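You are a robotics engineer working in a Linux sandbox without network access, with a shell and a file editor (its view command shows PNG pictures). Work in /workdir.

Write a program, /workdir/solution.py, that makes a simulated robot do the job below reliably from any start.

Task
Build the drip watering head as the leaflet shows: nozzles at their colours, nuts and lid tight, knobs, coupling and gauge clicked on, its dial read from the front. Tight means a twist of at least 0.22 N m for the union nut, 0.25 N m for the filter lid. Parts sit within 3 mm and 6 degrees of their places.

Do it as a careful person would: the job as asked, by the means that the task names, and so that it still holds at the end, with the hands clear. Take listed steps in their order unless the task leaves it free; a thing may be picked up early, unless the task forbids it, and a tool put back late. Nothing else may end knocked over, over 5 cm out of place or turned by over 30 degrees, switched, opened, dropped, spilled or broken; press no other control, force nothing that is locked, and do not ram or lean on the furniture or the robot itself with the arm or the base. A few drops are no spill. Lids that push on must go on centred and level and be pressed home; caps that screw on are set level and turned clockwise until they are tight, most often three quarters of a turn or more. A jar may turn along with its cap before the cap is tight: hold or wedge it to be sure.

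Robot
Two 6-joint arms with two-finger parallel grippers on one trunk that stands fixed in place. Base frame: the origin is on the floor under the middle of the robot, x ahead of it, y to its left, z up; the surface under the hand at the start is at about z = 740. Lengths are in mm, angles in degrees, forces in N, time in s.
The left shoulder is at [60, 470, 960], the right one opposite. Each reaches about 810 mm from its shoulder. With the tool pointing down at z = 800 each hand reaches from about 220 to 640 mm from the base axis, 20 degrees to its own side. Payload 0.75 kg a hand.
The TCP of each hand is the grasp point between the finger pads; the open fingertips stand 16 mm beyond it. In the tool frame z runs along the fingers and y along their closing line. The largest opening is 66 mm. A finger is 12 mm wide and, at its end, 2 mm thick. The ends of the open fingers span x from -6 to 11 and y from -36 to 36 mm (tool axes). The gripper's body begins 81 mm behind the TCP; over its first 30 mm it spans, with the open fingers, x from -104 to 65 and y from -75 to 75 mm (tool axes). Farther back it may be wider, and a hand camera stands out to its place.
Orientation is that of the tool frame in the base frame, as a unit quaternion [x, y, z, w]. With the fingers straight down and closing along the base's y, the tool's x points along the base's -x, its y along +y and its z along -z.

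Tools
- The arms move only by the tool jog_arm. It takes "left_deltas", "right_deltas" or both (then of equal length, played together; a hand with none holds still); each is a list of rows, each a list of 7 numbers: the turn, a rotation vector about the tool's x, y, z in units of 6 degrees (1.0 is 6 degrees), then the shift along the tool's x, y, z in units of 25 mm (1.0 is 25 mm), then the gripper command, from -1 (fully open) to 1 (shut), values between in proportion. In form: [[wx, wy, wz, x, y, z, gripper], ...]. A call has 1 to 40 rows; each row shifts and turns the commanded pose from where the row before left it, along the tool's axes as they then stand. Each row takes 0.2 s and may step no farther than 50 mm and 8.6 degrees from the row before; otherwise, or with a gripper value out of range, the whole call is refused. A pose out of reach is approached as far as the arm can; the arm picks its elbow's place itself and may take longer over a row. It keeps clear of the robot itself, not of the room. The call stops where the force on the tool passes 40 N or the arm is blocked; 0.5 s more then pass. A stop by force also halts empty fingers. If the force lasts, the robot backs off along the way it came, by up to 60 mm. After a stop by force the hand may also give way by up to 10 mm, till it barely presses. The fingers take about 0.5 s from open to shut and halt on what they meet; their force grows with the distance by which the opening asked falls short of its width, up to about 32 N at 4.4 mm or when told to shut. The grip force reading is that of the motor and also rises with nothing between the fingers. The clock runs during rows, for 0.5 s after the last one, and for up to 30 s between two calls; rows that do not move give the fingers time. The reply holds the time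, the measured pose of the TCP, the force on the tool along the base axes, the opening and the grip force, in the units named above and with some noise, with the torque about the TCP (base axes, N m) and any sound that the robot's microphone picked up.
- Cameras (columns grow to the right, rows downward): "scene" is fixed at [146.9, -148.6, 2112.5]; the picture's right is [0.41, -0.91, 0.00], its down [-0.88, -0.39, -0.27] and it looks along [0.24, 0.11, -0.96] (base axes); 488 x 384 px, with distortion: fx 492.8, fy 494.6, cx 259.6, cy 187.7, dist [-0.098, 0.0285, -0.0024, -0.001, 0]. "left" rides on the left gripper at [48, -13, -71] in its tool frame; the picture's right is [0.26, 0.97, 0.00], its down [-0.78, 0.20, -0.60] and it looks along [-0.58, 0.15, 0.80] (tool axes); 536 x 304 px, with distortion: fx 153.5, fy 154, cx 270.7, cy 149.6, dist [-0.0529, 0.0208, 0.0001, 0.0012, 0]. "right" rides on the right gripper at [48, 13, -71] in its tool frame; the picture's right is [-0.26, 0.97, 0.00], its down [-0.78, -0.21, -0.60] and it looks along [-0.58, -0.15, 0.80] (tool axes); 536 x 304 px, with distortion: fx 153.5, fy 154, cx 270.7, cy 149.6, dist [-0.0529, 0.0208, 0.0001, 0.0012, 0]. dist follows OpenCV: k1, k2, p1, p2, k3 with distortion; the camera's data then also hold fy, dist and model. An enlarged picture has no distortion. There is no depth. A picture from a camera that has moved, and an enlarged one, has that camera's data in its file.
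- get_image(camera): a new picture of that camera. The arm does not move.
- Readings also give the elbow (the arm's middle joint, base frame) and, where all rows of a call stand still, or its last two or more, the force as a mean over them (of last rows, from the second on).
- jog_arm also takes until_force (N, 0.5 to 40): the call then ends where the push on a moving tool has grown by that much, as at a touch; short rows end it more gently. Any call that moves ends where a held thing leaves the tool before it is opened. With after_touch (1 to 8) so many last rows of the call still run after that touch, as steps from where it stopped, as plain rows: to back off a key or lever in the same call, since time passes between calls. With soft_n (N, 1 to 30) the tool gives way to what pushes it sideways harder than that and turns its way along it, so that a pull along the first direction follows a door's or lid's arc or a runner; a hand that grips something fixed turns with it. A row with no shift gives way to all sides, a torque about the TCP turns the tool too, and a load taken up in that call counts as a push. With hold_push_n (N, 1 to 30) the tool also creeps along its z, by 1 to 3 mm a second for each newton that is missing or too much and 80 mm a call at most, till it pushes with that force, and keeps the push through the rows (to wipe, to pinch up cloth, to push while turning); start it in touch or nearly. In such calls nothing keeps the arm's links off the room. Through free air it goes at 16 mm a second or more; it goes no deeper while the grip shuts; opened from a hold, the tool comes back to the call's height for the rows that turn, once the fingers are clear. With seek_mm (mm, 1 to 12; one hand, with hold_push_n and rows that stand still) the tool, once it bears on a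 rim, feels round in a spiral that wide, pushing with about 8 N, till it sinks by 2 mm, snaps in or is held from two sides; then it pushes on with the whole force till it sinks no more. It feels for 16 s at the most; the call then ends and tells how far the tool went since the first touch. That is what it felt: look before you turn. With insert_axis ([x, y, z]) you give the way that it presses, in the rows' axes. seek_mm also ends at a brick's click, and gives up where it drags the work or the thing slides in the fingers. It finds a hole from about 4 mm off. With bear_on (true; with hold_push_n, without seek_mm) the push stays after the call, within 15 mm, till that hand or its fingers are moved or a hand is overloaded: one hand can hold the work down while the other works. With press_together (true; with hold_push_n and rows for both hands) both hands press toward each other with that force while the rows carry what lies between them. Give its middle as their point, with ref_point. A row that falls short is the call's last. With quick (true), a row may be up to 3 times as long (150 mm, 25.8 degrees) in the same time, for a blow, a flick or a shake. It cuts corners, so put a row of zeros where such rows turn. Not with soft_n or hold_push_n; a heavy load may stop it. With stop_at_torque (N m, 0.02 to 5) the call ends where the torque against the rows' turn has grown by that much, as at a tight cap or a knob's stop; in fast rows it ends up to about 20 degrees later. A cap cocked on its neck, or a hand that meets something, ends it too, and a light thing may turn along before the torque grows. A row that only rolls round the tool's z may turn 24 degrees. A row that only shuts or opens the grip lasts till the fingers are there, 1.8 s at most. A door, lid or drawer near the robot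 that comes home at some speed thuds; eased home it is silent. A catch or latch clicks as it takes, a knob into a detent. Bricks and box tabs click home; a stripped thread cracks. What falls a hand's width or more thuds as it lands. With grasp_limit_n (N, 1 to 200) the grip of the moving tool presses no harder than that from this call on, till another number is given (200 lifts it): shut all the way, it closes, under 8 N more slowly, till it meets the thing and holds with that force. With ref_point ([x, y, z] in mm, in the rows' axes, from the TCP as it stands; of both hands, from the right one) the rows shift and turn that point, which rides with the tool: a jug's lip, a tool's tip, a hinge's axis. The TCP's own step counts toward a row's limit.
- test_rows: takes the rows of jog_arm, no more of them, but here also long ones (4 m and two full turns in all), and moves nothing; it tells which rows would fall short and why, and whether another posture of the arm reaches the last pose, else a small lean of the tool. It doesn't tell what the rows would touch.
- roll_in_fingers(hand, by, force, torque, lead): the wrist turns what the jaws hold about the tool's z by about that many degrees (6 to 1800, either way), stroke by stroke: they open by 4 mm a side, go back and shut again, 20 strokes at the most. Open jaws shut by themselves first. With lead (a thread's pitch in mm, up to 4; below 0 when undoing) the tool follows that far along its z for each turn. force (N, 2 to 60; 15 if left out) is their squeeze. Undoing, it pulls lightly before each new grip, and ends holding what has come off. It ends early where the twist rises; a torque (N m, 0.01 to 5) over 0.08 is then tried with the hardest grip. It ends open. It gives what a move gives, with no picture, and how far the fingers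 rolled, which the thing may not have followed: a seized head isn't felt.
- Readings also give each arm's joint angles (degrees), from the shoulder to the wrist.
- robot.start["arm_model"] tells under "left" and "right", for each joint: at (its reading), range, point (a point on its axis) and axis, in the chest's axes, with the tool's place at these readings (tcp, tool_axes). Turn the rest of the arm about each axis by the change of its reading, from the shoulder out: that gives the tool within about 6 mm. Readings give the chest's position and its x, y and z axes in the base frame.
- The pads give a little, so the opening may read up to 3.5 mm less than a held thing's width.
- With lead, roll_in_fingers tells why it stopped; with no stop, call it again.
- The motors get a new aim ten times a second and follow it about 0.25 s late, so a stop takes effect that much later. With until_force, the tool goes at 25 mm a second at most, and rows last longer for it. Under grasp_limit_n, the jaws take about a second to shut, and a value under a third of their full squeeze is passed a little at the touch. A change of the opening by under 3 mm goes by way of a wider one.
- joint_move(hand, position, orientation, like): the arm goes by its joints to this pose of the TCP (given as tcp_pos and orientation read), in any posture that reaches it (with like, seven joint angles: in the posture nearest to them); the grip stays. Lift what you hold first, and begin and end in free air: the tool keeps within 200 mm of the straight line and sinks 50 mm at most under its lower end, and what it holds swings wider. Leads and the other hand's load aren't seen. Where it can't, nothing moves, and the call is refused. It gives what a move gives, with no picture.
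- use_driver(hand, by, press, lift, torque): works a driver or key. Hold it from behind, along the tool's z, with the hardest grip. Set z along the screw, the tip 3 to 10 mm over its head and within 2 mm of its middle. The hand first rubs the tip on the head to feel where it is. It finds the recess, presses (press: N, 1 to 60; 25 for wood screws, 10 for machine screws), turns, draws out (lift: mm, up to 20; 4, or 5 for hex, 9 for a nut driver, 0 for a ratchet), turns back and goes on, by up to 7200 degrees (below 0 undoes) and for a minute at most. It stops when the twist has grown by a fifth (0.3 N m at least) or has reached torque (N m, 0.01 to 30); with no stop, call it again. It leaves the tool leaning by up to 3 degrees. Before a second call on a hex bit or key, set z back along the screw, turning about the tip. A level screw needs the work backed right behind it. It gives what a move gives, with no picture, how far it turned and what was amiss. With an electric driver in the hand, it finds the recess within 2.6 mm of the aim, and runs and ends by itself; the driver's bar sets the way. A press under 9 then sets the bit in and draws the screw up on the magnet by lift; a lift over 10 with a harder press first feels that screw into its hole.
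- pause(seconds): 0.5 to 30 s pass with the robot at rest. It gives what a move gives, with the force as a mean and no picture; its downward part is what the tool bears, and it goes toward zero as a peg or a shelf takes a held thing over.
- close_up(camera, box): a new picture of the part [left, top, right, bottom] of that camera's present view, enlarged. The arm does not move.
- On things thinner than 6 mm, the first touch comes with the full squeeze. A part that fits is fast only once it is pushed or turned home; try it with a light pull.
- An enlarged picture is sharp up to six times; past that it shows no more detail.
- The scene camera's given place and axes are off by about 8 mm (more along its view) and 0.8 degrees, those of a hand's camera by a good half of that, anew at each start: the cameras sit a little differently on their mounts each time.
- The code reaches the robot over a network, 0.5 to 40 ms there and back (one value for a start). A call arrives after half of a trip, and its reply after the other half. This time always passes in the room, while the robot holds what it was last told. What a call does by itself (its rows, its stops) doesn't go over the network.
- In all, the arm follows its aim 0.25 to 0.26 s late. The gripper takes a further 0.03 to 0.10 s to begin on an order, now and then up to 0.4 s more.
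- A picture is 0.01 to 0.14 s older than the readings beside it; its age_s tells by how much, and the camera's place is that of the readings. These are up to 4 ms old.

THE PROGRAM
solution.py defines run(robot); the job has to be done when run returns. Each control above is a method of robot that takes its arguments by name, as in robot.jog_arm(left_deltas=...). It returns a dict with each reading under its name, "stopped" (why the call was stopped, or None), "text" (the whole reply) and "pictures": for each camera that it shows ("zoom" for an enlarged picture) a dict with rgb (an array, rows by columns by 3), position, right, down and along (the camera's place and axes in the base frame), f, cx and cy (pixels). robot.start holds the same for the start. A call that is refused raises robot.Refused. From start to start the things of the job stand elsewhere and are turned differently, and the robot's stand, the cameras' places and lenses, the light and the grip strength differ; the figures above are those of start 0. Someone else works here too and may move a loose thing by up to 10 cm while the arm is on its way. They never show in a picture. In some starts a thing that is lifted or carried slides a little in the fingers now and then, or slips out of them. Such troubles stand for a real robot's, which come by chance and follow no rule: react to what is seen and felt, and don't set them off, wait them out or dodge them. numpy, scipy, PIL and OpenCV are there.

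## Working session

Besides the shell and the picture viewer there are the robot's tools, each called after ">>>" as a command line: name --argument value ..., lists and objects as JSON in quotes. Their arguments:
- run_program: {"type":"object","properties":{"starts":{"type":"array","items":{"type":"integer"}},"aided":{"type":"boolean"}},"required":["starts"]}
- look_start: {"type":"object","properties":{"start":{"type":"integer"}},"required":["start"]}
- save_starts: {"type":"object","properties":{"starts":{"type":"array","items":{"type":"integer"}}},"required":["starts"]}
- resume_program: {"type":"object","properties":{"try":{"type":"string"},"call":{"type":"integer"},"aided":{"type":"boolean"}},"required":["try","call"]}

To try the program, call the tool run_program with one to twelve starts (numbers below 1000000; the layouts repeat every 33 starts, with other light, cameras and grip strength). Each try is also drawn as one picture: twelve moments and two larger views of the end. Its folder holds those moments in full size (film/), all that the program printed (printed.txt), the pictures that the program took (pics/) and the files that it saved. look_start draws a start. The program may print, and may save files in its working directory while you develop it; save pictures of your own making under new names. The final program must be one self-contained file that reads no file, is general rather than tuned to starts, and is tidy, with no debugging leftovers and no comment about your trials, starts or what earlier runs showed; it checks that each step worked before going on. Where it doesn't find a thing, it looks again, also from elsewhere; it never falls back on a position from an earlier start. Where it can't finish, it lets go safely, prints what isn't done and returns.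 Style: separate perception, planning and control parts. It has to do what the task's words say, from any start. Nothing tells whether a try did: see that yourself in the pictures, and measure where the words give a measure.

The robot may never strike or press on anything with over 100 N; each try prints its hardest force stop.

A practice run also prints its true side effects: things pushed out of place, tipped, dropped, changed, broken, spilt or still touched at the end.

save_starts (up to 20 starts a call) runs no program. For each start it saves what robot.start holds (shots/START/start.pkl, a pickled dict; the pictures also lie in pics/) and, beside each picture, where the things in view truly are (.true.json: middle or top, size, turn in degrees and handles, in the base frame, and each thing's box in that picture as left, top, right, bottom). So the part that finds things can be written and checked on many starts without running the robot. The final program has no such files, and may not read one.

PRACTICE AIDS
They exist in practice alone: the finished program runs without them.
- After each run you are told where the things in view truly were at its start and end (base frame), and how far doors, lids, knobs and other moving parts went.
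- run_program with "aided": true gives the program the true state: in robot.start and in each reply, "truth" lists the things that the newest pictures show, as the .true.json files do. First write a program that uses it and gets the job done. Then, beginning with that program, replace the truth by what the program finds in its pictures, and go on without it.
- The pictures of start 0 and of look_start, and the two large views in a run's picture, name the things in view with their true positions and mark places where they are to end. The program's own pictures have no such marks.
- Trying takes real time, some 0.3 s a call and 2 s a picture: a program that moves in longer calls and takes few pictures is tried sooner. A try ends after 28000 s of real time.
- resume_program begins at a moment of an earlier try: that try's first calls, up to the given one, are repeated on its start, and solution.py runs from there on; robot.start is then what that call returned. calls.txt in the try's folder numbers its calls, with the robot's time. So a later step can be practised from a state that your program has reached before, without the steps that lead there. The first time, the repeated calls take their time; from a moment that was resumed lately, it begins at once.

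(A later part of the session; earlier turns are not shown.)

```bash
cd /workdir; wc -l src/*; cat src/90_job.py
```

```text
   179 src/10_geometry.py
   277 src/20_models.py
   187 src/30_vision.py
   268 src/35_finding.py
    85 src/37_fallen.py
   107 src/40_calibration.py
   415 src/50_planning.py
   295 src/60_control.py
   237 src/70_lookout.py
   317 src/80_skills.py
   170 src/90_job.py
  2537 total


# ======================================================================================
# The job
# ======================================================================================

class Job:
    def __init__(self, robot):
        self.body, self.bench = Body(robot), Bench(seats=leaflet_steps(list(NOZZLES)))
        self.planner = Planner(self.bench, self.body.calibration.arms)
        self.lookout = Lookout(self.body, self.bench)
        self.hands = Hands(self.body, self.bench, self.lookout, self.planner)
        self.vain_searches = Counter()

    def get_ready(self):
        self.body.park(Room(self.bench))
        self.lookout.calibrate()
        self.bench.seats = leaflet_steps(self.lookout.label_colours())
        self.lookout.search(np.array([self.bench.plate.x, -200, TABLE]), 30)
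        self.bench.outline_boards()

    def find(self, kind):
        """A loose part of a kind: of those that are well seen, the nearest one to the robot."""
        if kind in self.bench.missing() and self.vain_searches[kind] < 2:
            lost = [(self.lookout.search_fallen, 20)] if kind in self.bench.last_seen else []
            for search, views in lost + [(self.lookout.search, 30), (self.lookout.search_fallen, 80)]:
                if kind in self.bench.missing():
                    search(self.bench.last_seen.get(kind, self.bench.plate.pose[:3, 3]), views, kind)
            self.vain_searches[kind] += kind in self.bench.missing()
        parts = [part for part in self.bench.loose if part.kind is kind]
        if not parts:
            raise Trouble(f"no {kind.name} is to be found")
        return min(parts, key=lambda part: length(part.centre[:2]) + 1000 * (part.score < WELL_SEEN))

    def dropped_into(self, seat):
        """Tells whether a part that went missing at its seat is in its place after all."""
        lost = self.bench.last_seen.get(seat.kind)
        if lost is None or seat.kind not in self.bench.missing() or length((lost - self.bench.place(seat))[:2]) > 20:
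            return False
        seat.occupy()
        return self.lookout.see_seated(seat)

    def bring(self, seat):
        """Takes a part to its seat, by way of the table where one grip does not do; gives the arm that put it on."""
        for _ in range(8):
            if self.dropped_into(seat):
                return None
            part = self.find(seat.kind)
            transfer, last = self.planner.next_move(part, seat)
            if self.hands.approach(part, transfer):
                arm = self.body.arms[transfer.hand]
                self.hands.pick(part, transfer)
                if last:
                    self.hands.insert(arm, seat, transfer.target)
                    return arm
                self.hands.put_down(arm, transfer.target)
        raise Trouble(f"the {seat.kind.name} cannot be brought to its place")

    def clear_away(self, part, keep_out):
        transfer = self.planner.to_table(part, keep_out=keep_out)
        if transfer.cost == np.inf:
            raise Trouble(f"the {part.kind.name} cannot be taken out of the plate's way")
        if self.hands.approach(part, transfer):
            self.hands.pick(part, transfer)
            self.hands.put_down(self.body.arms[transfer.hand], transfer.target)

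    def place_plate(self):
        """Slides the plate to where the hands reach all that is left to do."""
        for _ in range(10):
            shift = self.planner.plate_goal()
            if shift is None:
                return
            way = self.planner.swept(shift)
            blocking = [part for part in self.bench.loose
                        if cv2.pointPolygonTest(way, tuple(part.centre[:2]), True) > -part.kind.radius - 15]
            if blocking:
                self.clear_away(blocking[0], way)
            else:
                self.hands.drag(self.planner.next_stroke(shift))
                self.body.park(Room(self.bench))
                self.lookout.locate_plate()
                for arm in self.body.arms.values():
                    self.lookout.sight_plate(arm, [(270, 15, 0)])

    def check(self, seat, arm=None):
        if not self.lookout.see_seated(seat, arm):
            raise Trouble(f"the {seat.kind.name} is not seen in its place")

    def fill(self, seat):
        """Does what is still to be done at a seat."""
        self.empty_hands()
        self.place_plate()
        self.check(seat, self.bring(seat) if seat.height is None else None)
        fasten = self.hands.level if seat.kind is GASKET else self.hands.screw if seat.fastening == "screw" else self.hands.press
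        for _ in range(2):
            if not seat.fast:
                self.check(seat, fasten(seat))
        if not seat.fast and seat.kind not in RINGS:        # a ring is also pressed flat by the part that follows it
            raise Trouble(f"the {seat.kind.name} is not fast")
        seat.done = True

    def empty_hands(self):
        for arm in self.body.arms.values():
            if arm.load:
                self.hands.put_down(arm, self.planner.to_rest(arm.hand, arm.load, arm.held.centre))

    def note_loss(self, arm):
        """A part has left the fingers; if that was over its seat, it may be in place."""
        lost, arm.load = arm.held, None
        self.bench.last_seen[lost.kind] = lost.centre
        seat = self.bench.open_seats[0]
        if seat.kind is lost.kind and length((self.bench.place(seat) - lost.centre)[:2]) < 15:
            seat.occupy()

    def withdraw(self):
        """Takes the hands up and out of the work; a hand keeps the part that it carries."""
        for arm in self.body.arms.values():
            if arm.load and not arm.holding:
                self.note_loss(arm)
        for arm in self.body.arms.values():
            self.body.play({arm: arm.ease()})
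            if not arm.load:
                arm.open_to(min(66, arm.gap + 12))
            if arm.tool[2, 3] < TABLE + 140:
                self.body.move({arm: [drawn_in(arm.chain, shifted(arm.tool, z * UP)) for z in (15, 35, 60)]}, pace=10)

    def recover(self):
        self.withdraw()
        self.lookout.locate_plate()
        self.empty_hands()
        for seat in self.bench.open_seats[:1]:
            for below in self.bench.beneath(seat):
                self.check(below)

    @staticmethod
    def succeeds(step, *arguments):
        try:
            step(*arguments)
        except (Trouble, ValueError, LookupError, ArithmeticError, cv2.error) as trouble:
            print("Trouble:", trouble)
            return False
        return True

    def attempt(self, tries, step, *arguments):
        for _ in range(tries):
            if self.succeeds(step, *arguments):
                return True
            self.succeeds(self.recover)
        return False

    def build(self):
        failures = Counter()
        while self.bench.open_seats and failures[self.bench.open_seats[0]] < 10 and sum(failures.values()) < 40:
            seat = self.bench.open_seats[0]
            failures[seat] += not self.attempt(1, self.fill, seat)

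    def finish(self):
        self.empty_hands()
        self.body.park(Room(self.bench))

    def run(self):
        if self.attempt(3, self.get_ready):
            self.build()
        self.attempt(3, self.finish)
        for seat in self.bench.open_seats:
            print("Not done:", seat.kind.name)


def run(robot):
    Job(robot).run()
```

```bash
cd /workdir; grep -n -B14 -A10 'PRINT' runs/042_start13/log.txt | cut -c1-220 | head -70; echo ======; grep -n -B14 -A10 'PRINT' runs/042_start265/log.txt | cut -c1-220 | head -70; grep -c PRINT runs/042_start*/log.txt
```

```text
77- 255.9   plate 0.86 723 d [-0.4  0.5 -0.5  0.1  0.1  0. ]  v43
78- 255.9 gains right [1.03 1.   1.01] 1
79- 255.9  approach filter screen [652. -56. 772.] right pitch 45 cost 14.8 to [495.  40. 740.]
80- 260.9   part filter screen 0.97 at [651.  -57.2 747.2] tilt 0 d [-1.3 -1.  -1.1] v44
81- 262.8   part filter screen 0.90 at [650.7 -57.4 746.8] tilt 0 d [-0.2 -0.1 -0.4] v45
82- 266.5   sunk [-1.1 -1.3 -1.3 -0.4  0.5 -0.1]
83- 267.8   closed 26.7 20.1
84- 270.9   held 0.85 383 change [ 2.  -0.2 -0.7  0.3  0.5 -0.2] gap 26.7 v46
85- 270.9  put_down
86- 275.4   held 0.89 375 change [ 0.1  0.1 -0.  -0.   0.1  0. ] gap 26.7 v47
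87- 278.6   settle [ 0.2  1.3  0.   0.2 -0.1  0.7]
88- 288.3  approach filter screen [495.  41. 763.] left pitch 15 cost 1.0 to [379.  86. 786.]
89- 297.5   part filter screen 0.90 at [496.6  43.4 740.3] tilt 0 d [1.5 2.  1.2] v48
90- 299.6   part filter screen 0.00 at [504.9  40.2 738.8] tilt 1 d [ 8.3 -3.2 -1.5] v49
91: 299.6 PRINT Trouble: the filter screen is not seen any more
92- 299.6 RECOVER call 165 
93- 299.6    left [497.  46. 805.] 46.2 v50
94- 309.9 find_plate 0.85 679 [314.  77. 740.] v51
95- 309.9 ===== filter screen 0 call 173 real 472
96- 309.9  approach filter screen [496.  43. 764.] left pitch 15 cost 1.0 to [380.  84. 786.]
97- 317.6   part filter screen 0.00 at [518.8  28.5 739.8] tilt 1 d [ 22.2 -14.9  -0.5] v52
98- 317.6 find_parts [] v53
99- 320.5 find_parts ['screen 0.94 [530 -21 769]', 'gasket 0.72 [ 446 -209  759]', 'knob 1.00 [665 300 754]', 'coupling 0.72 [ 537 -216  773]'] v54
100- 320.5  approach filter screen [530. -21. 769.] right pitch 25 cost 3.0 to [380.  84. 786.]
101- 329.2   part filter screen 0.93 at [532.4 -21.5 739.6] tilt 1 d [ 2.3 -1.  -5.4] v55
======
34- 113.9 READY Mark(x=np.float64(431.08601496614534), y=np.float64(93.19628521657688), z=740.0, yaw=np.float64(166.6268983679517)) ['red', 'blue', 'yellow'] 17 ['lid 1.00 [ 574 -126  761]', 'seal 1.00 [485 310 758]', 'n
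35- 113.9 ===== filter screen 0 call 63 real 156
36- 113.9  drag [-81.09  -3.2    0.  ] Mark(x=np.float64(431.08601496614534), y=np.float64(93.19628521657688), z=740.0, yaw=np.float64(166.6268983679517))
37- 120.7   plate 0.83 509 d [-0.  -0.8  1.4 -0.1  0.   0. ] fresh v30
38- 120.7   plate 0.81 797 d [-2.   1.4  1.7  0.2  0.   0. ]  v31
39- 126.4   settle [ 0.9 -0.8  2.5 -0.1  0.1 -0.1]
40- 129.1   sunk [-2.4  1.4 -1.8  0.4  0.5 -0.1]
41- 132.2   settle [-0.1 -1.  -0.5 -0.   0.2  0.2]
42- 136.2   sunk [-1.7 -0.1 -2.1 -0.3  0.   0.2]
43- 139.5    pull [(array([513., 135., 787.]), 26.0, [25.5, -15.0, -10.2]), (array([355., 157., 794.]), 25.7, [15.3, 24.8, -11.7])]
44- 141.3    pull [(array([499., 142., 788.]), 26.0, [26.1, -11.4, -10.0]), (array([339., 156., 795.]), 26.0, [12.9, 19.7, -13.3])]
45- 143.0    pull [(array([485., 145., 788.]), 26.0, [25.3, -8.0, -10.1]), (array([324., 152., 795.]), 26.0, [12.5, 19.5, -9.8])]
46- 145.0    pull [(array([471., 147., 788.]), 25.7, [28.3, -4.5, -9.8]), (array([310., 152., 796.]), 26.0, [9.1, 13.1, -6.3])]
47- 146.9    ! jog_arm stopped in row 7 (left hand): the arm was blocked; the commanded pose is now the measured one []
48: 151.9 PRINT Trouble: stopped in row 7 (left hand): the arm was blocked; the commanded pose is now the measured one
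49- 151.9 RECOVER call 85 
50- 151.9    left [459. 147. 866.] 40.9 v32
51- 151.9    right [296. 150. 874.] 41.2 v33
52- 169.4 find_plate 0.84 677 [376.  95. 740.] v34
53- 169.4 ===== filter screen 0 call 96 real 243
54- 169.4  approach filter screen [646. -81. 773.] right pitch 35 cost 13.6 to [371.  29. 786.]
55- 182.9   part filter screen 0.90 at [646.1 -83.4 745.2] tilt 0 d [ 0.4 -2.7 -3.3] v35
56- 185.0   part filter screen 0.93 at [645.9 -82.8 744.9] tilt 0 d [-0.2  0.6 -0.4] v36
57- 186.4   settle [ 0.4  0.7 -1.4  0.3 -0.2  0.5]
58- 191.8   sunk [ 0.7  1.5  4.4  0.2 -0.1 -0. ]
runs/042_start12/log.txt:0
runs/042_start13/log.txt:1
runs/042_start2/log.txt:0
runs/042_start21/log.txt:0
runs/042_start22/log.txt:0
runs/042_start265/log.txt:1
runs/042_start271/log.txt:0
runs/042_start275/log.txt:0
runs/042_start283/log.txt:1
runs/042_start29/log.txt:0
runs/042_start4/log.txt:0
runs/042_start9/log.txt:3
```

```bash
cd /workdir; cat src/80_skills.py
```

```text
# ======================================================================================
# Control: what the hands do
# ======================================================================================

class Hands:
    """Takes parts, puts them on and fastens them."""

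    FINE = (0.3, 0.3, 1.5, 1, 1, 2)
    FEWEST_DEGREES = 700        # a thread that jams sooner is cocked, and is turned back
    QUICK_DEGREES = 850         # from here on its end may come within the next stroke
    PECKS = [(0, 0), (0, 0), (0.9, 0), (-0.9, 0), (0, 0.9), (0, -0.9), (1.2, 1.2), (-1.2, -1.2), (1.2, -1.2), (-1.2, 1.2)]

    def __init__(self, body, bench, lookout, planner):
        self.body, self.bench, self.lookout, self.planner = body, bench, lookout, planner

    def travel(self, arm, goal):
        self.body.travel({arm: goal}, Room(self.bench))

    # --- Taking and putting down ------------------------------------------------------

    def approach(self, part, transfer):
        """Brings the open hand over a part; tells whether the part is as the transfer expects it."""
        arm, before, dial = self.body.arms[transfer.hand], part.pose, part.dial
        tool = part.pose @ transfer.twist @ inverse(transfer.hold)
        arm.grip = 1 - (66 if part.kind is GASKET else transfer.gap) / 33
        self.travel(arm, shifted(tool, UP * (part.hull[:, 2].max() + 40 - carry(tool, FINGERTIP)[2])))
        if not self.lookout.see_part(arm, part, 24):
            self.bench.loose.remove(part)
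            self.bench.last_seen[part.kind] = part.centre
            self.lookout.take_parts(arm.look(around(part.centre, 110, 0, 0)))
            self.lookout.search(part.centre, 2)
            return False
        change, tool = twist_between(before, part.pose), part.pose @ transfer.twist @ inverse(transfer.hold)
        same = length(change[:3]) < 8 and length(change[3:]) < 6 and abs(wrap(part.dial - dial)) < 5
        return same and reach_cost(arm.chain, tool) < np.inf and arm.chain.span(tool) < arm.chain.REACH - 9

    def push_gasket(self, arm, part, grasp, side):
        """Pushes the gasket against the boss of its holder, which leaves room for a finger on one side."""
        def centred():
            return shifted(grasp(), -side * (GASKET_WALL + 0.8) * part.pose[:3, 1] - 1.5 * UP)

        arm.move(shifted(centred(), 10 * UP), pace=15)
        self.lookout.see_part(arm, part, 4)
        arm.settle(shifted(centred(), 7 * UP), slack=(0.6, 0.6, 2, 1, 1, 2), tries=4)
        arm.sink(centred())
        out = side * part.pose[:3, 1]
        arm.creep(shifted(centred(), 9.5 * out))
        arm.move(shifted(centred(), 5 * out), shifted(centred(), 5 * out + 10 * UP), pace=6)
        part.pose = shifted(part.pose, 2 * out)

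    def pick(self, part, transfer):
        arm, kind = self.body.arms[transfer.hand], part.kind
        part.pose, part.dial = part.pose @ transfer.twist, part.dial - heading(transfer.twist[:, 0])

        def grasp():
            return part.pose @ inverse(transfer.hold)

        side = np.sign(inverse(transfer.hold)[1, 3]) * by_wall(transfer.hold)
        width = GASKET.height if side else kind.grip_width
        if side and angle_between(part.pose[:3, 2], UP) < 6 and part.pose[2, 3] > BOARD + 0.5:
            self.push_gasket(arm, part, grasp, side)
        arm.grip = 1 - transfer.gap / 33
        clear = max(part.hull[:, 2].max() - carry(grasp(), FINGERTIP)[2], 0)
        arm.move(shifted(grasp(), UP * (clear + 8)), pace=15)
        if not self.lookout.see_part(arm, part, 10 if kind is GASKET else 6):
            raise Trouble(f"the {kind.name} is not seen any more")
        arm.settle(shifted(grasp(), UP * (clear + 5)), slack=self.FINE if kind in RINGS else (0.7, 0.7, 2, 1, 1, 2), tries=5)
        arm.sink(shifted(grasp(), -1.2 * UP * (kind is GASKET)))        # it is so low that the fingertips may well touch down
        hold = inverse(arm.tool) @ part.pose
        arm.open_to(0, grasp_limit_n=kind.squeeze)
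        self.body.call("pause", seconds=0.5)
        if not max(2, width - 4.5) < arm.gap < width + 2.5:
            raise Trouble(f"the fingers closed to {arm.gap:.0f} mm on the {kind.name}")
        hold[1, 3] = np.sign(hold[1, 3]) * GASKET_WALL if side else 0
        self.bench.loose.remove(part)
        arm.load, arm.load_gap = Part(kind, hold, dial=part.dial), arm.gap
        arm.move(shifted(arm.tool, 22 * UP), pace=6)
        self.lookout.see_held(arm, sure=False)

    def let_go(self, arm, push=0.0):
        """Opens the fingers a little and lifts them clear of the part."""
        part, play, arm.load = arm.held, 6.5 if by_wall(arm.load.pose) else 9, None
        self.body.play({arm: arm.ease(push)})
        arm.open_to(min(66, arm.load_gap + play))
        clear = part.hull[:, 2].max() - carry(arm.tool, FINGERTIP)[2]
        arm.move(shifted(arm.tool, UP * (clear + 22)), pace=10)

    def put_down(self, arm, target):
        """Sets the part that is in the hand on the table."""
        def tool():
            return target @ inverse(arm.load.pose)

        self.travel(arm, shifted(tool(), 25 * UP))
        self.lookout.see_held(arm)
        arm.move(shifted(tool(), 8 * UP), pace=10)
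        arm.settle(shifted(tool(), 7 * UP), arm.load.pose[:3, 3], slack=(3, 3, 2, 0.8, 0.8, 3), tries=3)
        for depth in (-4, -2, 0, 2, 4, 6, 8):
            arm.creep(shifted(tool(), -depth * UP))
            if arm.held.pose[2, 3] > target[2, 3] - depth + 2:
                break
        self.bench.loose.append(arm.held)
        self.let_go(arm)

    # --- Putting on -------------------------------------------------------------------

    def lower(self, arm, seat, base):
        """Takes the held part down an upright line through `base`; tells whether it got to its rest."""
        def height():
            return arm.held.pose[2, 3] - base[2, 3]

        def tool(z):
            return shifted(base, UP * z) @ inverse(arm.load.pose)

        if seat.kind in RINGS:
            tips = carry(inverse(arm.load.pose), finger_skin(arm.gap))[:, 2].min()
            rest = max(seat.rest, seat.rim + 0.7 - tips)
            arm.sink(tool(rest + 0.7), arm.load.pose[:3, 3])
            arm.settle(tool(rest), arm.load.pose[:3, 3], slack=(0.25, 0.25, 1, 1.5, 1.5, 3), tries=6)
            return height() < rest + 3
        push, stalls, clicks, self.body.latched = 0, 0, seat.fastening == "click", False
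        with contextlib.suppress(Stopped):
            for _ in range(40):
                was = height()
                step = 1 if push else stalls + (2.5 if clicks else np.clip((was - seat.rest) / 2, 2.5, 9))
                arm.creep(tool(max(was - step, seat.rest - 3)), push, arm.load.pose[:3, 3])
                gained, depth = was - height(), seat.rim - height()
                if depth < -1:      # still in the air, where a push would take the hand aside
                    stalls = stalls + 1 if gained < 0.8 else 0
                else:
                    push, stalls = push + (3 if gained < 0.8 else -min(push, 3) if gained > 2.5 else 0), 0
                if clicks and push and length((arm.held.pose - base)[:2, 3]) > 4.3:
                    return self.body.latched or depth > 8
                hardest = 3 if not clicks else 6 if depth < 1 else 12 if depth < 3 else 24
                if self.body.latched or push > hardest or stalls > 3 or arm.force > 33 or height() < seat.rest - 4:
                    break
        return self.body.latched or height() < (seat.rim - 5 if clicks else min((seat.rim + seat.rest) / 2, seat.rest + 4))

    def insert(self, arm, seat, target):
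        """Puts the part that is in the hand on its seat."""
        plate = self.bench.plate.pose
        yaw = heading((inverse(plate) @ target)[:, 0])

        def place(z, offset=(0, 0)):
            return plate @ pose((*offset, 0)) @ seat.at(z, -arm.load.dial if seat.kind is GAUGE else yaw)

        def tool(z, offset=(0, 0)):
            return place(z, offset) @ inverse(arm.load.pose)

        def look(radius, fresh=False):
            self.lookout.see_held(arm)
            return self.lookout.see_plate(arm, arm.look(around(self.bench.place(seat, min(seat.rim, 80)), radius, 25, 5)), fresh)

        self.travel(arm, tool(seat.rim + 25))
        plate = look(65, fresh=True)
        for offset in self.PECKS[:2 if seat.kind in RINGS else None]:
            arm.move(tool(seat.rim + 5), pace=10)
            plate = look(42)
            arm.settle(tool(seat.rim + 3.5, offset), arm.load.pose[:3, 3], slack=self.FINE, tries=7)
            if self.lower(arm, seat, place(0, offset)):
                seat.occupy()
                self.let_go(arm, push=3 * (seat.fastening == "click"))
                seat.fast = seat.fastening == "click" and self.body.latched
                return
            self.body.play({arm: arm.ease()})
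        raise Trouble(f"the {seat.kind.name} does not go on")

    def reach_over(self, seat):
        """Brings a hand over a part on its seat; gives the arm, its pose when the part is home, and one clear above it."""
        hand, tool = self.planner.pressing(seat)
        arm, (gap, top) = self.body.arms[hand], PRESSED[seat.kind]
        arm.grip, clear = 1 - 52 / 33, 20 + seat.kind.height - top
        self.travel(arm, shifted(self.bench.plate.pose @ tool, (clear + 25) * UP))
        tool = self.lookout.see_plate(arm, arm.look(around(self.bench.place(seat, 55), 65, 25, 5)), fresh=True) @ tool
        arm.grip = 1 - gap / 33
        arm.move(shifted(tool, (clear + 3) * UP), pace=10)
        arm.settle(shifted(tool, clear * UP), slack=(0.4, 0.4, 2, 2, 2, 3), tries=5)
        return arm, tool, shifted(tool, (clear + 20) * UP)

    def press(self, seat):
        """Presses a part from above till it clicks, or a seal gently till it lies flat; gives the arm that did it."""
        arm, tool, above = self.reach_over(seat)
        arm.sink(shifted(tool, 4 * UP))
        self.body.latched = False
        with contextlib.suppress(Stopped):
            for push in range(0, 4 if seat.kind is SEAL else 34, 3):
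                arm.creep(shifted(tool, -UP), push)
                if self.body.latched or arm.force > 35:
                    break
        self.body.play({arm: arm.ease()})
        arm.move(above, pace=10)
        arm.open_to(52)
        seat.fast = self.body.latched
        return arm

    def level(self, seat):
        """Pushes the low side of a gasket that hangs on the neck inward and up, so that the other side comes off the rim."""
        arm, tool, above = self.reach_over(seat)
        inward = unit((self.bench.place(seat) - carry(tool, FINGERTIP)) @ tool[:3, 1] * tool[:3, 1])
        arm.sink(tool)
        for way, height in ((10.5, 0), (10.5, 5), (10.5, 10), (3, 10)):
            arm.creep(shifted(tool, way * inward + height * UP))
        arm.move(shifted(above, 3 * inward), pace=10)
        return arm

    # --- Screwing ---------------------------------------------------------------------

    def screw(self, seat):
        """Turns a nut or a lid clockwise, stroke by stroke, till it is tight; gives the arm that did it."""
        arm, gap = self.body.arms[self.planner.screwing(self.bench.place(seat))], min(66, seat.kind.grip_width + 12)
        tips, plate = seat.home + (9 if seat.kind is LID else -1.5), self.bench.plate.pose

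        def tool(z):
            place = carry(plate, (seat.x, seat.y, z + FINGERTIP[2]))
            return pose(place, tool_turn(heading(place - arm.chain.shoulder) + 150))

        def turn(stroke):
            arm.open_to(0, grasp_limit_n=200)
            if not -6 < arm.gap - seat.kind.grip_width < 3:
                raise Trouble(f"the fingers closed to {arm.gap:.0f} mm on the {seat.kind.name}")
            begin = arm.rolled
            try:
                outcome = stroke()
            finally:
                seat.turned += arm.rolled - begin
            self.body.play({arm: arm.ease()})
            arm.open_to(gap)
            return outcome

        arm.grip = 1 - gap / 33
        self.travel(arm, tool(seat.rest + 50))
        plate = self.lookout.see_plate(arm, arm.look(around(self.bench.place(seat, 55), 65, 25, 5)), fresh=True)
        arm.move(tool(seat.rest + seat.kind.height + 5), pace=15)
        plate = self.lookout.see_plate(arm, arm.look(around(self.bench.place(seat, 55), 50, 25, 5)))
        arm.settle(tool(seat.rest + seat.kind.height + 3), (0, 0, 16), slack=(0.5, 0.5, 2, 0.7, 0.7, 3), tries=5)
        arm.sink(tool(tips))
        stiff = tight = False
        for _ in range(9):
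            arm.settle(tool(tips), (0, 0, 16), slack=(0.4, 0.4, 1.5, 0.7, 0.7, 5), tries=4)
            tight = stiff and turn(lambda: self.tighten(arm))
            if tight:
                break
            stiff = not stiff and turn(lambda: self.spin(arm, 10 if seat.turned < self.QUICK_DEGREES else 4))
            arm.roll(-150 - arm.rolled, 22)
            arm.learn_lead(0.4)
        seat.fast = tight and seat.turned > self.FEWEST_DEGREES
        if seat.fast:
            seat.height = seat.home
        elif tight:
            for _ in range(int(seat.turned / 300) + 2):
                arm.roll(150 - arm.rolled, 22)
                turn(lambda: arm.roll(-300, 10))
            seat.turned = 0.0
        arm.move(shifted(arm.tool, UP * (seat.height + seat.kind.height + 22 - tips)), pace=10)
        return arm

    @staticmethod
    def spin(arm, step):
        """One stroke of the wrist; tells whether the thread grew stiff."""
        while arm.rolled < 145:
            if not arm.roll(min(150 - arm.rolled, 39 * step), step, stop_at_torque=0.16) or arm.roll_lag > 1.6:
                return True
        return False

    @staticmethod
    def tighten(arm):
        """Turns on in small steps; tells whether that took a firm twist, which shows in how far the wrist lags."""
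        twists = [0]
        while len(twists) < 17 and twists[-1] < 0.6:
            arm.roll(2, 2)
            twists.append(arm.roll_lag * arm.STIFFNESS[5])
        return max(twists) > 0.36 and twists[-1] > 0.21

    # --- Shifting the plate -----------------------------------------------------------

    def drag(self, shift):
        """Both hands take a post of the plate each and slide it over the table."""
        grips = {self.body.arms[hand]: grip for hand, grip in self.planner.pulling_grips(shift).items()}
        tools, planned = {}, self.bench.plate.pose
        for arm, (_, gap) in grips.items():
            arm.grip = 1 - gap / 33
        self.body.travel({arm: shifted(tool, 70 * UP) for arm, (tool, _) in grips.items()}, Room(self.bench))
        for arm, (tool, _) in grips.items():
            view = arm.look(around(carry(tool, FINGERTIP), 70, 10, 30))
            tools[arm] = self.lookout.see_plate(arm, view, fresh=not tools) @ inverse(planned) @ tool
            if length((tools[arm] - tool)[:3, 3]) > 20:
                raise Trouble("the plate has moved")
        self.body.move({arm: arm.straight([shifted(tool, 42 * UP)]) for arm, tool in tools.items()}, pace=15)
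        for arm, tool in tools.items():
            arm.settle(shifted(tool, 40 * UP), slack=(0.8, 0.8, 3, 2, 2, 3), tries=3)
            arm.sink(tool)
            arm.grip = 1.0
        self.body.play({arm: arm.still(5) for arm in tools}, grasp_limit_n=200)
        try:
            self.pull(list(tools), shift)
        finally:
            for arm in tools:
                arm.lead = np.zeros(6)
            self.body.play({arm: arm.ease() for arm in tools})
            for arm, (_, gap) in grips.items():
                arm.grip = 1 - gap / 33
            self.body.play({arm: arm.still(3) for arm in tools})
            self.body.move({arm: [drawn_in(arm.chain, shifted(arm.tool, z * UP)) for z in (15, 35, 75)] for arm in tools}, pace=12)

    def pull(self, arms, shift):
        """The arms learn from step to step by how much they must lead; a slight lift eases the plate."""
        starts, plate = {arm: arm.tool for arm in arms}, self.bench.plate
        count = int(length(shift) / 18) + 1
        for arm in arms:
            arm.lead += arm.give_for(3 * UP, FINGERTIP)
        for share in np.r_[np.arange(1, count + 1) / count, 1]:
            if min(arm.gap for arm in arms) < 20:
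                break
            self.body.move({arm: [arm.posture(shifted(starts[arm], share * shift))] for arm in arms}, pace=8, rest=False)
            x, y, _ = np.mean([(arm.tool - starts[arm])[:3, 3] for arm in arms], axis=0)
            self.bench.plate = Mark(plate.x + x, plate.y + y, TABLE, plate.yaw)
```

```bash
cd /workdir; cat src/10_geometry.py src/20_models.py
```

```text
"""Builds the drip watering head that the leaflet shows.

Lengths are in mm, angles in degrees and forces in N. A pose is a 4 x 4 matrix in the base frame.
The parts of this file: geometry, models, perception, planning, control, the job.
"""
import contextlib
import copy
import itertools
import re
from collections import Counter
from dataclasses import dataclass, field

import cv2
import numpy as np
from scipy.spatial import ConvexHull
from scipy.spatial.distance import cdist
from scipy.spatial.transform import Rotation

cv2.setNumThreads(1)

HANDS = ("left", "right")
UP = np.array([0.0, 0.0, 1.0])


class Trouble(Exception):
    """A step did not work; the caller may try again."""


# ======================================================================================
# Geometry
# ======================================================================================

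def rot(vector):
    """The rotation matrix of a rotation vector."""
    return cv2.Rodrigues(np.radians(np.asarray(vector, float)))[0]


def rotvec(matrix):
    return Rotation.from_matrix(matrix).as_rotvec(degrees=True)


def pose(place=(0, 0, 0), turn=np.eye(3)):
    result = np.eye(4)
    result[:3, :3], result[:3, 3] = turn, place
    return result


def flat_pose(x, y, z, yaw=0.0):
    return pose((x, y, z), rot(UP * yaw))


def inverse(a):
    return pose(-a[:3, :3].T @ a[:3, 3], a[:3, :3].T)


def carry(a, points):
    return np.asarray(points, float) @ a[:3, :3].T + a[:3, 3]


def shifted(a, by):
    return pose(a[:3, 3] + by, a[:3, :3])


def moved(a, twist):
    """The pose shifted by twist[:3] and turned about its own origin by twist[3:], in base axes."""
    return pose(a[:3, 3] + twist[:3], rot(twist[3:]) @ a[:3, :3])


def twist_between(a, b):
    return np.r_[b[:3, 3] - a[:3, 3], rotvec(b[:3, :3] @ a[:3, :3].T)]


def length(vector):
    return np.linalg.norm(vector, axis=-1)


def unit(vector):
    return vector / (length(vector)[..., None] + 1e-12)


def heading(vector):
    return np.degrees(np.arctan2(vector[1], vector[0]))


def wrap(angle):
    return (angle + 180) % 360 - 180


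def turn_onto(a, b):
    """The shortest rotation vector that takes direction a to direction b."""
    axis = np.cross(a, b)
    return unit(axis) * np.degrees(np.arctan2(length(axis), a @ b))


def angle_between(a, b):
    return np.degrees(np.arctan2(length(np.cross(a, b)), a @ b))


def swing(axis, a, b):
    """The angle about an axis that brings direction a nearest to direction b."""
    return np.degrees(np.arctan2(np.cross(a, b) @ axis, a @ b - (a @ axis) * (b @ axis)))


def tool_turn(yaw, pitch=0.0):
    """Fingers down, pitched forward toward the heading yaw, with the camera behind them."""
    return rot(UP * yaw) @ rot((0, -pitch, 0)) @ np.diag([-1.0, 1.0, -1.0])


class Kinematics:
    """One arm's chain of six joints."""

    JOINTS = [0, 1, 3, 4, 5, 6]
    REACH = 600.0
    MARGINS = np.array([8, 4, 8, 8, 8, 8])      # how far the joints keep from their ends

    def __init__(self, model, chest):
        self.zero = np.array(model["at"])[self.JOINTS]
        self.limits = np.array(model["range"])[self.JOINTS]
        self.points = np.array(model["point"])[self.JOINTS] + chest
        self.axes = unit(np.array(model["axis"])[self.JOINTS])
        self.tool = pose(model["tcp"] + chest, Rotation.from_matrix(np.transpose(model["tool_axes"])).as_matrix())
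        self.shoulder, self.sense = self.points[1], np.sign(self.axes[5] @ self.tool[:3, 2])
        self.wrist = carry(inverse(self.tool), self.points[4])
        links = self.points[[2, 4]] - self.points[[1, 2]]
        self.links, self.bend = length(links), angle_between(*links)
        self.errors = np.zeros(6)       # about how far the joints lie from their readings

    def chain(self, angles):
        """The tool's pose, and a point and the direction of each joint's axis."""
        frame, points, axes = np.eye(4), [], []
        for axis, point, angle in zip(self.axes, self.points, angles - self.zero):
            points.append(carry(frame, point))
            axes.append(frame[:3, :3] @ axis)
            turn = rot(axis * angle)
            frame = frame @ pose(point - turn @ point, turn)
        return frame @ self.tool, np.array(points), np.array(axes)

    def forward(self, angles):
        return self.chain(angles)[0]

    def jacobian(self, angles, local=(0, 0, 0)):
        """The tool's pose, and the twist of a point of the tool for one degree of each joint."""
        tool, points, axes = self.chain(angles)
        return tool, np.vstack([np.radians(np.cross(axes, carry(tool, local) - points)).T, axes.T])

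    def span(self, goal):
        """How far the wrist is from the shoulder in a pose."""
        return length(carry(goal, self.wrist) - self.shoulder)

    def backward(self, goal):
        """The joint angles for a pose; None near a joint's end, a stretched elbow or a straight wrist."""
        wrist, span, (upper, lower) = carry(goal, self.wrist), self.span(goal), self.links
        if not 200 < span < self.REACH:
            return None
        angles = self.zero.copy()
        angles[2] += np.degrees(np.arccos((span ** 2 - upper ** 2 - lower ** 2) / (2 * upper * lower))) - self.bend
        for joint in (0, 1):
            _, points, axes = self.chain(angles)
            angles[joint] += swing(axes[joint], points[4] - points[joint], wrist - points[joint])
        _, points, _ = self.chain(angles)
        angles[4] = angle_between(points[4] - points[2], goal[:3, 2])
        if angles[4] < 10:
            return None
        for joint, column in ((3, 2), (5, 0)):
            tool, _, axes = self.chain(angles)
            angles[joint] = wrap(angles[joint] + swing(axes[joint], tool[:3, column], goal[:3, column]))
        tool, jacobian = self.jacobian(angles)
        angles += np.linalg.solve(jacobian, twist_between(tool, goal))
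        return angles if (np.minimum(angles - self.limits[:, 0], self.limits[:, 1] - angles) > self.MARGINS).all() else None

    def weight_torques(self, angles):
        """About how many N m the arm's own weight puts on each joint."""
        tool, points, axes = self.chain(angles)
        middles = [0.3 * points[1] + 0.7 * points[2], (points[2] + points[4]) / 2, carry(tool, (-15, 0, -130))]
        torques = np.zeros(6)
        for joint, first in ((1, 0), (2, 1), (3, 2), (4, 2)):
            arm = np.sum(middles[first:] - points[joint], axis=0)
            torques[joint] = np.cross(arm, -0.0088 * UP) @ axes[joint]
        return torques


# ======================================================================================
# Models: the shapes of the hand, the plate and the parts
# ======================================================================================

TABLE, TABLE_FRONT = 740.0, 190.0
BOARD = TABLE + 8.0
STAND_FRONT, STAND_TOP = 180.0, 845.0       # the robot's own stand


class Shape:
    """The edges that a thing shows in a picture, and the cylinders that it fills."""

    def __init__(self):
        self.circles, self.walls, self.pipes, self.lines, self.cylinders = [], [], [], [], []
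        self.rims = []      # circles that show at one height on the eye's side and at another beyond

    def add_post(self, x, y, sections, circles):
        """An upright round thing: sections are (radius, z, radius, z), circles (radius, z)."""
        for r0, z0, r1, z1 in sections:
            self.walls.append((x, y, r0, z0, r1, z1))
            self.cylinders.append((x, y, z0, x, y, z1, min(r0, r1)))
        self.circles += [(x, y, z, r) for r, z in circles]

    def add_pipe(self, a, b, radius):
        self.pipes.append((np.array(a, float), np.array(b, float), radius))
        self.cylinders.append((*a, *b, radius))

    def add_lines(self, *corners):
        self.lines += [(np.array(a, float), np.array(b, float)) for a, b in zip(corners, corners[1:])]

    def solids(self, at):
        """Rows of (one end, other end, radius) in the base frame."""
        c = np.array(self.cylinders, float).reshape(-1, 7)
        return np.c_[carry(at, c[:, :3]), carry(at, c[:, 3:6]), c[:, 6]]

    def edges(self, eye, step):
        """Points on the edges as seen from the eye, and the edges' directions there."""
        points, directions, lines = [], [], list(self.lines)
        for x, y, near, far, r in [(x, y, z, z, r) for x, y, z, r in self.circles] + self.rims:
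            a = np.linspace(0, 2 * np.pi, max(6, int(2 * np.pi * r / step)), endpoint=False)
            z = np.where(eye[0] * np.cos(a) + eye[1] * np.sin(a) > r, near, far)
            points.append(np.stack([x + r * np.cos(a), y + r * np.sin(a), z], 1))
            directions.append(np.stack([-np.sin(a), np.cos(a), 0 * a], 1))
        for x, y, r0, z0, r1, z1 in self.walls:
            to_eye = eye - (x, y, z0)
            cosine = (r0 + to_eye[2] * (r1 - r0) / (z1 - z0)) / (np.hypot(*to_eye[:2]) + 1e-9)
            for side in (-1, 1) if abs(cosine) < 1 else ():
                a = np.arctan2(to_eye[1], to_eye[0]) + side * np.arccos(cosine)
                out = np.array([np.cos(a), np.sin(a), 0])
                lines.append((r0 * out + (x, y, z0), r1 * out + (x, y, z1)))
        for a, b, r in self.pipes:
            axis = unit(b - a)
            to_eye = eye - a - axis * ((eye - a) @ axis)
            cosine = min(r / length(to_eye), 1)
            for side in (-1, 1):
                out = cosine * unit(to_eye) + side * np.sqrt(1 - cosine ** 2) * np.cross(axis, unit(to_eye))
                lines.append((a + r * out, b + r * out))
        for a, b in lines:
            count = max(1, int(length(b - a) / step))
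            points.append(a + ((np.arange(count) + 0.5) / count)[:, None] * (b - a))
            directions.append(np.tile(unit(b - a), (count, 1)))
        return np.vstack(points), np.vstack(directions)


# One finger in tool axes, with y counted outward from half the opening: z, x from, x to, y from, y to.
FINGER = [(16, -1.2, 8.5, 0, 2.1), (-30, -17.6, 18, 4.4, 21.7), (-47, -23, 26.5, 6, 26), (-81, -26, 26, 7, 28)]
FINGERTIP, PAD = np.array([3.6, 0.0, 16.0]), np.array([3.6, 0.0, 13.0])
FINGER_CORNERS = np.array([[(x, y, z) for x in (x0, x1) for y in (y0, y1)] for z, x0, x1, y0, y1 in FINGER])
FINGER_PLANES = [np.unique(ConvexHull(np.vstack(pair)).equations.round(5), axis=0)
                 for pair in zip(FINGER_CORNERS, FINGER_CORNERS[1:])]


def lattice(*spans):
    """The points of a lattice, given (from, to, count) for each axis."""
    return np.array(list(itertools.product(*[np.linspace(*span) for span in spans])))


FINGER_SKIN = np.vstack([lattice((x0, x1, 5), (y0, y1, 3), (z, z, 1))
                         for z in (16, 12, 8, 3, -3, -10, -18, -27, -37, -47, -60, -72)
                         for x0, x1, y0, y1 in [[np.interp(z, *np.array(FINGER)[::-1, [0, k]].T) for k in (1, 2, 3, 4)]]])
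HAND_SKIN = np.vstack([lattice((-42, 42, 7), (-75, 75, 11), (-81, -111, 2)),
                       lattice((-104, 65, 13), (-35, 35, 6), (-81, -111, 2)),
                       lattice((32, 64, 3), (-33, 33, 5), (-66, -66, 1)),
                       lattice((-45, 45, 4), (-45, 45, 4), (-140, -220, 3))])


def finger_skin(gap):
    """Points all over both fingers, in tool axes."""
    return np.vstack([(FINGER_SKIN + (0, gap / 2, 0)) * (1, side, 1) for side in (-1, 1)])


def finger_shape(gap):
    """The straight outlines of the open fingertips, in tool axes."""
    shape = Shape()
    for side in (-1, 1):
        for line in ([(0.0, -0.08, 16), (7.3, -0.08, 16)], [(-1.87, 0.1, 14.2), (-14.05, 3.44, -20)],
                     [(8.92, 2.91, 14.08), (13.45, 12.32, -8)]):
            shape.add_lines(*[(x, side * (gap / 2 + y), z) for x, y, z in line])
    return shape


# The plate's frame lies on the table under its middle, with the labels toward -y.
PLATE_SIZE = np.array([119.4, 99.5, 15.0])
COLUMNS = (-78.0, 0.0, 78.0)
LABEL_ROW, OUTLET_ROW, VALVE_ROW, REAR_ROW = -86.8, -58.3, 1.7, 65.7


def plate_shape():
    shape, (w, d, top), pipe = Shape(), PLATE_SIZE, 27.35
    for x in COLUMNS:
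        shape.add_post(x, OUTLET_ROW, [(13.0, top, 13.0, 46.3), (13.25, 46.3, 13.25, 56.4)],
                       [(13.0, top), (13.25, 46.3), (13.25, 56.4), (10.65, 56.4)])
        shape.add_post(x, VALVE_ROW, [(14.95, top, 14.95, 47.25), (3.5, 47.25, 3.5, 58.1)],
                       [(14.95, top), (14.95, 47.25), (3.5, 47.25), (3.5, 58.1)])
        shape.add_pipe((x, OUTLET_ROW, pipe), (x, VALVE_ROW, pipe), 9.0)
        shape.add_lines((x + 27.8, -96.3, top), (x + 27.8, -77.2, top), (x - 27.8, -77.2, top), (x - 27.8, -96.3, top))
    for x, body, shoulder, stud, end in ((-78, 15.65, 45.55, 7.3, 63.6), (78, 13.6, 45.45, 4.4, 57.6)):
        shape.add_post(x, REAR_ROW, [(body, top, body, shoulder), (stud, shoulder, stud, end)],
                       [(body, top), (body, shoulder), (stud, shoulder), (stud, end)])
    shape.add_post(0, REAR_ROW, [(28.8, top, 28.8, 61.4), (23.65, 61.4, 23.65, 78.4)],
                   [(28.8, top), (28.8, 61.4), (23.65, 78.4), (20.55, 78.4)])
    for y in (VALVE_ROW, REAR_ROW):
        shape.add_pipe((-78, y, pipe), (78, y, pipe), 11.05)
    shape.add_pipe((0, VALVE_ROW, pipe), (0, REAR_ROW, pipe), 11.05)
    shape.add_lines(*[(x * w, y * d, top - 0.5) for x, y in ((-1, -1), (1, -1), (1, 1), (-1, 1), (-1, -1))])
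    return shape


PLATE = plate_shape()
PLATE_CORNERS = np.array([(-1, -1, 1), (1, -1, 1), (1, 1, 1), (-1, 1, 1)]) * PLATE_SIZE
LABEL_CORNERS = lattice((-28, 28, 2), (LABEL_ROW - 10, LABEL_ROW + 10, 2), (PLATE_SIZE[2], PLATE_SIZE[2], 1))
PLATE_HULL = np.vstack([PLATE_CORNERS, PLATE_CORNERS * (1, 1, 0), lattice((-98, 98, 2), (-75, 95, 2), (80, 80, 1))])
PLATE_POSTS = [(x, y, r) for x, y, z0, _, _, z1, r in PLATE.cylinders if z0 == PLATE_SIZE[2] and r < 20]


def lathe(profile, circles):
    """A round part from its outline and its visible circles, both as (radius, z)."""
    shape = Shape()
    shape.add_post(0, 0, [(*a, *b) for a, b in zip(profile, profile[1:]) if b[1] > a[1]], circles)
    return shape


def circle(radius, z, count=16):
    a = np.linspace(0, 2 * np.pi, count, endpoint=False)
    return np.c_[radius * np.cos(a), radius * np.sin(a), np.full(count, z)]


def thin_ring(outer, inner, height):
    """A ring of which only the silhouette counts."""
    shape, corners = Shape(), circle((outer + inner) / 2, height / 2, 12)
    shape.rims = [(0, 0, 0.8, height - 0.8, outer), (0, 0, height - 0.8, 0.8, inner)]
    shape.cylinders = [(*a, *b, 1.5) for a, b in zip(corners, np.roll(corners, 1, 0))]
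    return shape


@dataclass(eq=False)
class Kind:
    """A kind of part. Its frame lies in the middle of its underside."""
    name: str
    colour: str
    shape: Shape
    grip_width: float
    grip_height: float      # of the fingertips over its underside
    squeeze: float
    steepest: float         # how far the tool may lean while it puts the part on
    raised: float = 0.0     # how high its holder keeps it over the board
    reversible: bool = False
    shiny: bool = False     # its sides mirror the table
    farthest: float = np.inf    # an arm that reaches farther gives way too much to push it on straight

    def __post_init__(self):
        rings = {(r, z) for _, _, z, r in self.shape.circles} | {w[k:k + 2] for w in self.shape.walls for k in (2, 4)}
        rings |= {(rim[4], z) for rim in self.shape.rims for z in rim[2:4]}
        self.hull = np.vstack([circle(r, z) for r, z in sorted(rings)])
        self.radius, self.height = self.hull[:, 0].max(), self.hull[:, 2].max()
        self.middle = UP * self.height / 2

    def resting(self, x, y, level, turn=np.eye(3)):
        """The pose in which it rests on a level with its middle over a place."""
        dx, dy, _ = turn @ self.middle
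        return pose((x - dx, y - dy, level - (self.hull @ turn[2]).min()), turn)


NOZZLE_SHAPE = lathe([(10, 0), (10, 6.8), (6.4, 6.8), (6.4, 32.5), (2.9, 35), (2.9, 43), (2.2, 46)],
                     [(10, 6.8), (2.2, 46)])
NOZZLES = {colour: Kind(colour + " nozzle", colour, NOZZLE_SHAPE, 12.8, 21, 20, 35) for colour in ("red", "blue", "yellow")}
SCREEN = Kind("filter screen", "grey",
              lathe([(14, 0), (14, 47.5)], [(14, z) for z in (0.5, 5, 15, 19, 29, 33, 43)] + [(13, 48), (10.3, 48)]),
              28, 38, 20, 35, reversible=True, shiny=True)
GASKET = Kind("filter gasket", "red", thin_ring(29, 24.3, 4), 58, 1.5, 10, 20, raised=7, reversible=True)
LID = Kind("filter lid", "green", lathe([(28.9, 0.5), (28.9, 29)], [(24.3, 0.5), (28.45, 0.9), (28.45, 30)]), 57.8, 14, 200, 30)
COUPLING = Kind("hose coupling", "yellow",
                lathe([(14.7, 0), (14.7, 20.3), (12.6, 20.3), (12.6, 30.5), (6.3, 34), (6.3, 48), (5, 52.8)],
                      [(14.6, 0), (14.4, 20.3), (12.6, 30.5), (5.1, 52.8), (3.6, 52.8)]), 25, 25, 200, 30, farthest=605)
GAUGE = Kind("pressure gauge", "grey",
             lathe([(11, 0), (11, 16), (21.7, 16), (21.7, 31)], [(11, 0.3), (21.7, 16), (21.1, 32), (19.6, 32)]),
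             43.4, 19, 200, 30, shiny=True)
KNOB = Kind("valve knob", "green", lathe([(14.4, 2), (14.4, 16.5)], [(4.4, 0.1), (13.95, 0.1), (14, 18)]), 27.8, 6, 200, 35)
SEAL = Kind("rubber seal", "red", lathe([(9.8, 1), (9.8, 4)], [(9.8, 0.9), (8.8, 5), (4.9, 5)]),
            20, 2.6, 6, 20, raised=7, reversible=True)
NUT = Kind("union nut", "grey", lathe([(18.2, 0.5), (18.2, 15)], [(13.4, 0.5), (17.3, 0.7), (17.35, 16.1), (7.5, 16.1)]),
           35.6, 4, 200, 30)
GASKET_WALL = 26.6          # the middle of the gasket's wall lies this far from its axis
RINGS = (SEAL, GASKET)
# How a part is pressed from above: the opening of the fingers, and the height of their tips on it.
PRESSED = {COUPLING: (16, 33), GAUGE: (0.5, 32), KNOB: (0.5, 18), GASKET: (66, 0), SEAL: (5, 5)}
KINDS = [SCREEN, GASKET, LID, COUPLING, GAUGE, KNOB, SEAL, NUT, *NOZZLES.values()]
KITS = ((GASKET, LID, COUPLING, GAUGE), (KNOB, SEAL, NUT, *NOZZLES.values()))       # each is laid out on a board


WELL_SEEN = 0.62


@dataclass(eq=False)
class Part:
    kind: Kind
    pose: np.ndarray
    score: float = 1.0      # how well it was seen
    dial: float = 0.0       # by how much a gauge's dial is turned in its frame

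    @property
    def centre(self):
        return carry(self.pose, self.kind.middle)

    @property
    def hull(self):
        return carry(self.pose, self.kind.hull)

    @property
    def solids(self):
        return self.kind.shape.solids(self.pose)

    @property
    def upright(self):
        return self.pose[2, 2] > 0.7

    def carried(self, by):
        return Part(self.kind, by @ self.pose, self.score, self.dial)


@dataclass(eq=False)
class Seat:
    """Where a part belongs on the plate. The heights are those of the part's underside."""
    kind: Kind
    x: float
    y: float
    rim: float              # where it first meets the plate's fitting
    rest: float             # how far the hand takes it down
    home: float             # where it ends
    fastening: str = "none"
    height: float = None    # where the part is now, if it is there
    turned: float = 0.0     # how far it has been screwed on
    low_side: np.ndarray = None     # the way from the neck to the lowest spot of a gasket that hangs on it
    fast: bool = False      # clicked on, tight or lying flat
    done: bool = False

    def occupy(self):
        self.height = self.rest if self.fastening == "screw" else self.home

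    def empty(self):
        self.height, self.turned, self.low_side, self.fast, self.done = None, 0.0, None, False, False

    def at(self, z, yaw=0.0):
        return flat_pose(self.x, self.y, z, yaw)


def leaflet_steps(colours):
    """The seats in the order of the leaflet, given the colours of the three labels."""
    return ([Seat(SCREEN, 0, REAR_ROW, 78.4, 42.0, 42.0), Seat(GASKET, 0, REAR_ROW, 78.4, 77.4, 61.4),
             Seat(LID, 0, REAR_ROW, 78.4, 75.0, 66.0, "screw"), Seat(COUPLING, -78, REAR_ROW, 63.6, 45.3, 45.7, "click"),
             Seat(GAUGE, 78, REAR_ROW, 57.6, 45.5, 46.0, "click")]
            + [Seat(KNOB, x, VALVE_ROW, 58.1, 47.3, 48.0, "click") for x in COLUMNS]
            + [Seat(SEAL, x, OUTLET_ROW, 56.4, 54.6, 46.0) for x in COLUMNS]
            + [Seat(NOZZLES[colour], x, OUTLET_ROW, 56.4, 51.0, 51.0) for x, colour in zip(COLUMNS, colours)]
            + [Seat(NUT, x, OUTLET_ROW, 97.0, 54.5, 48.3, "screw") for x in COLUMNS])
```

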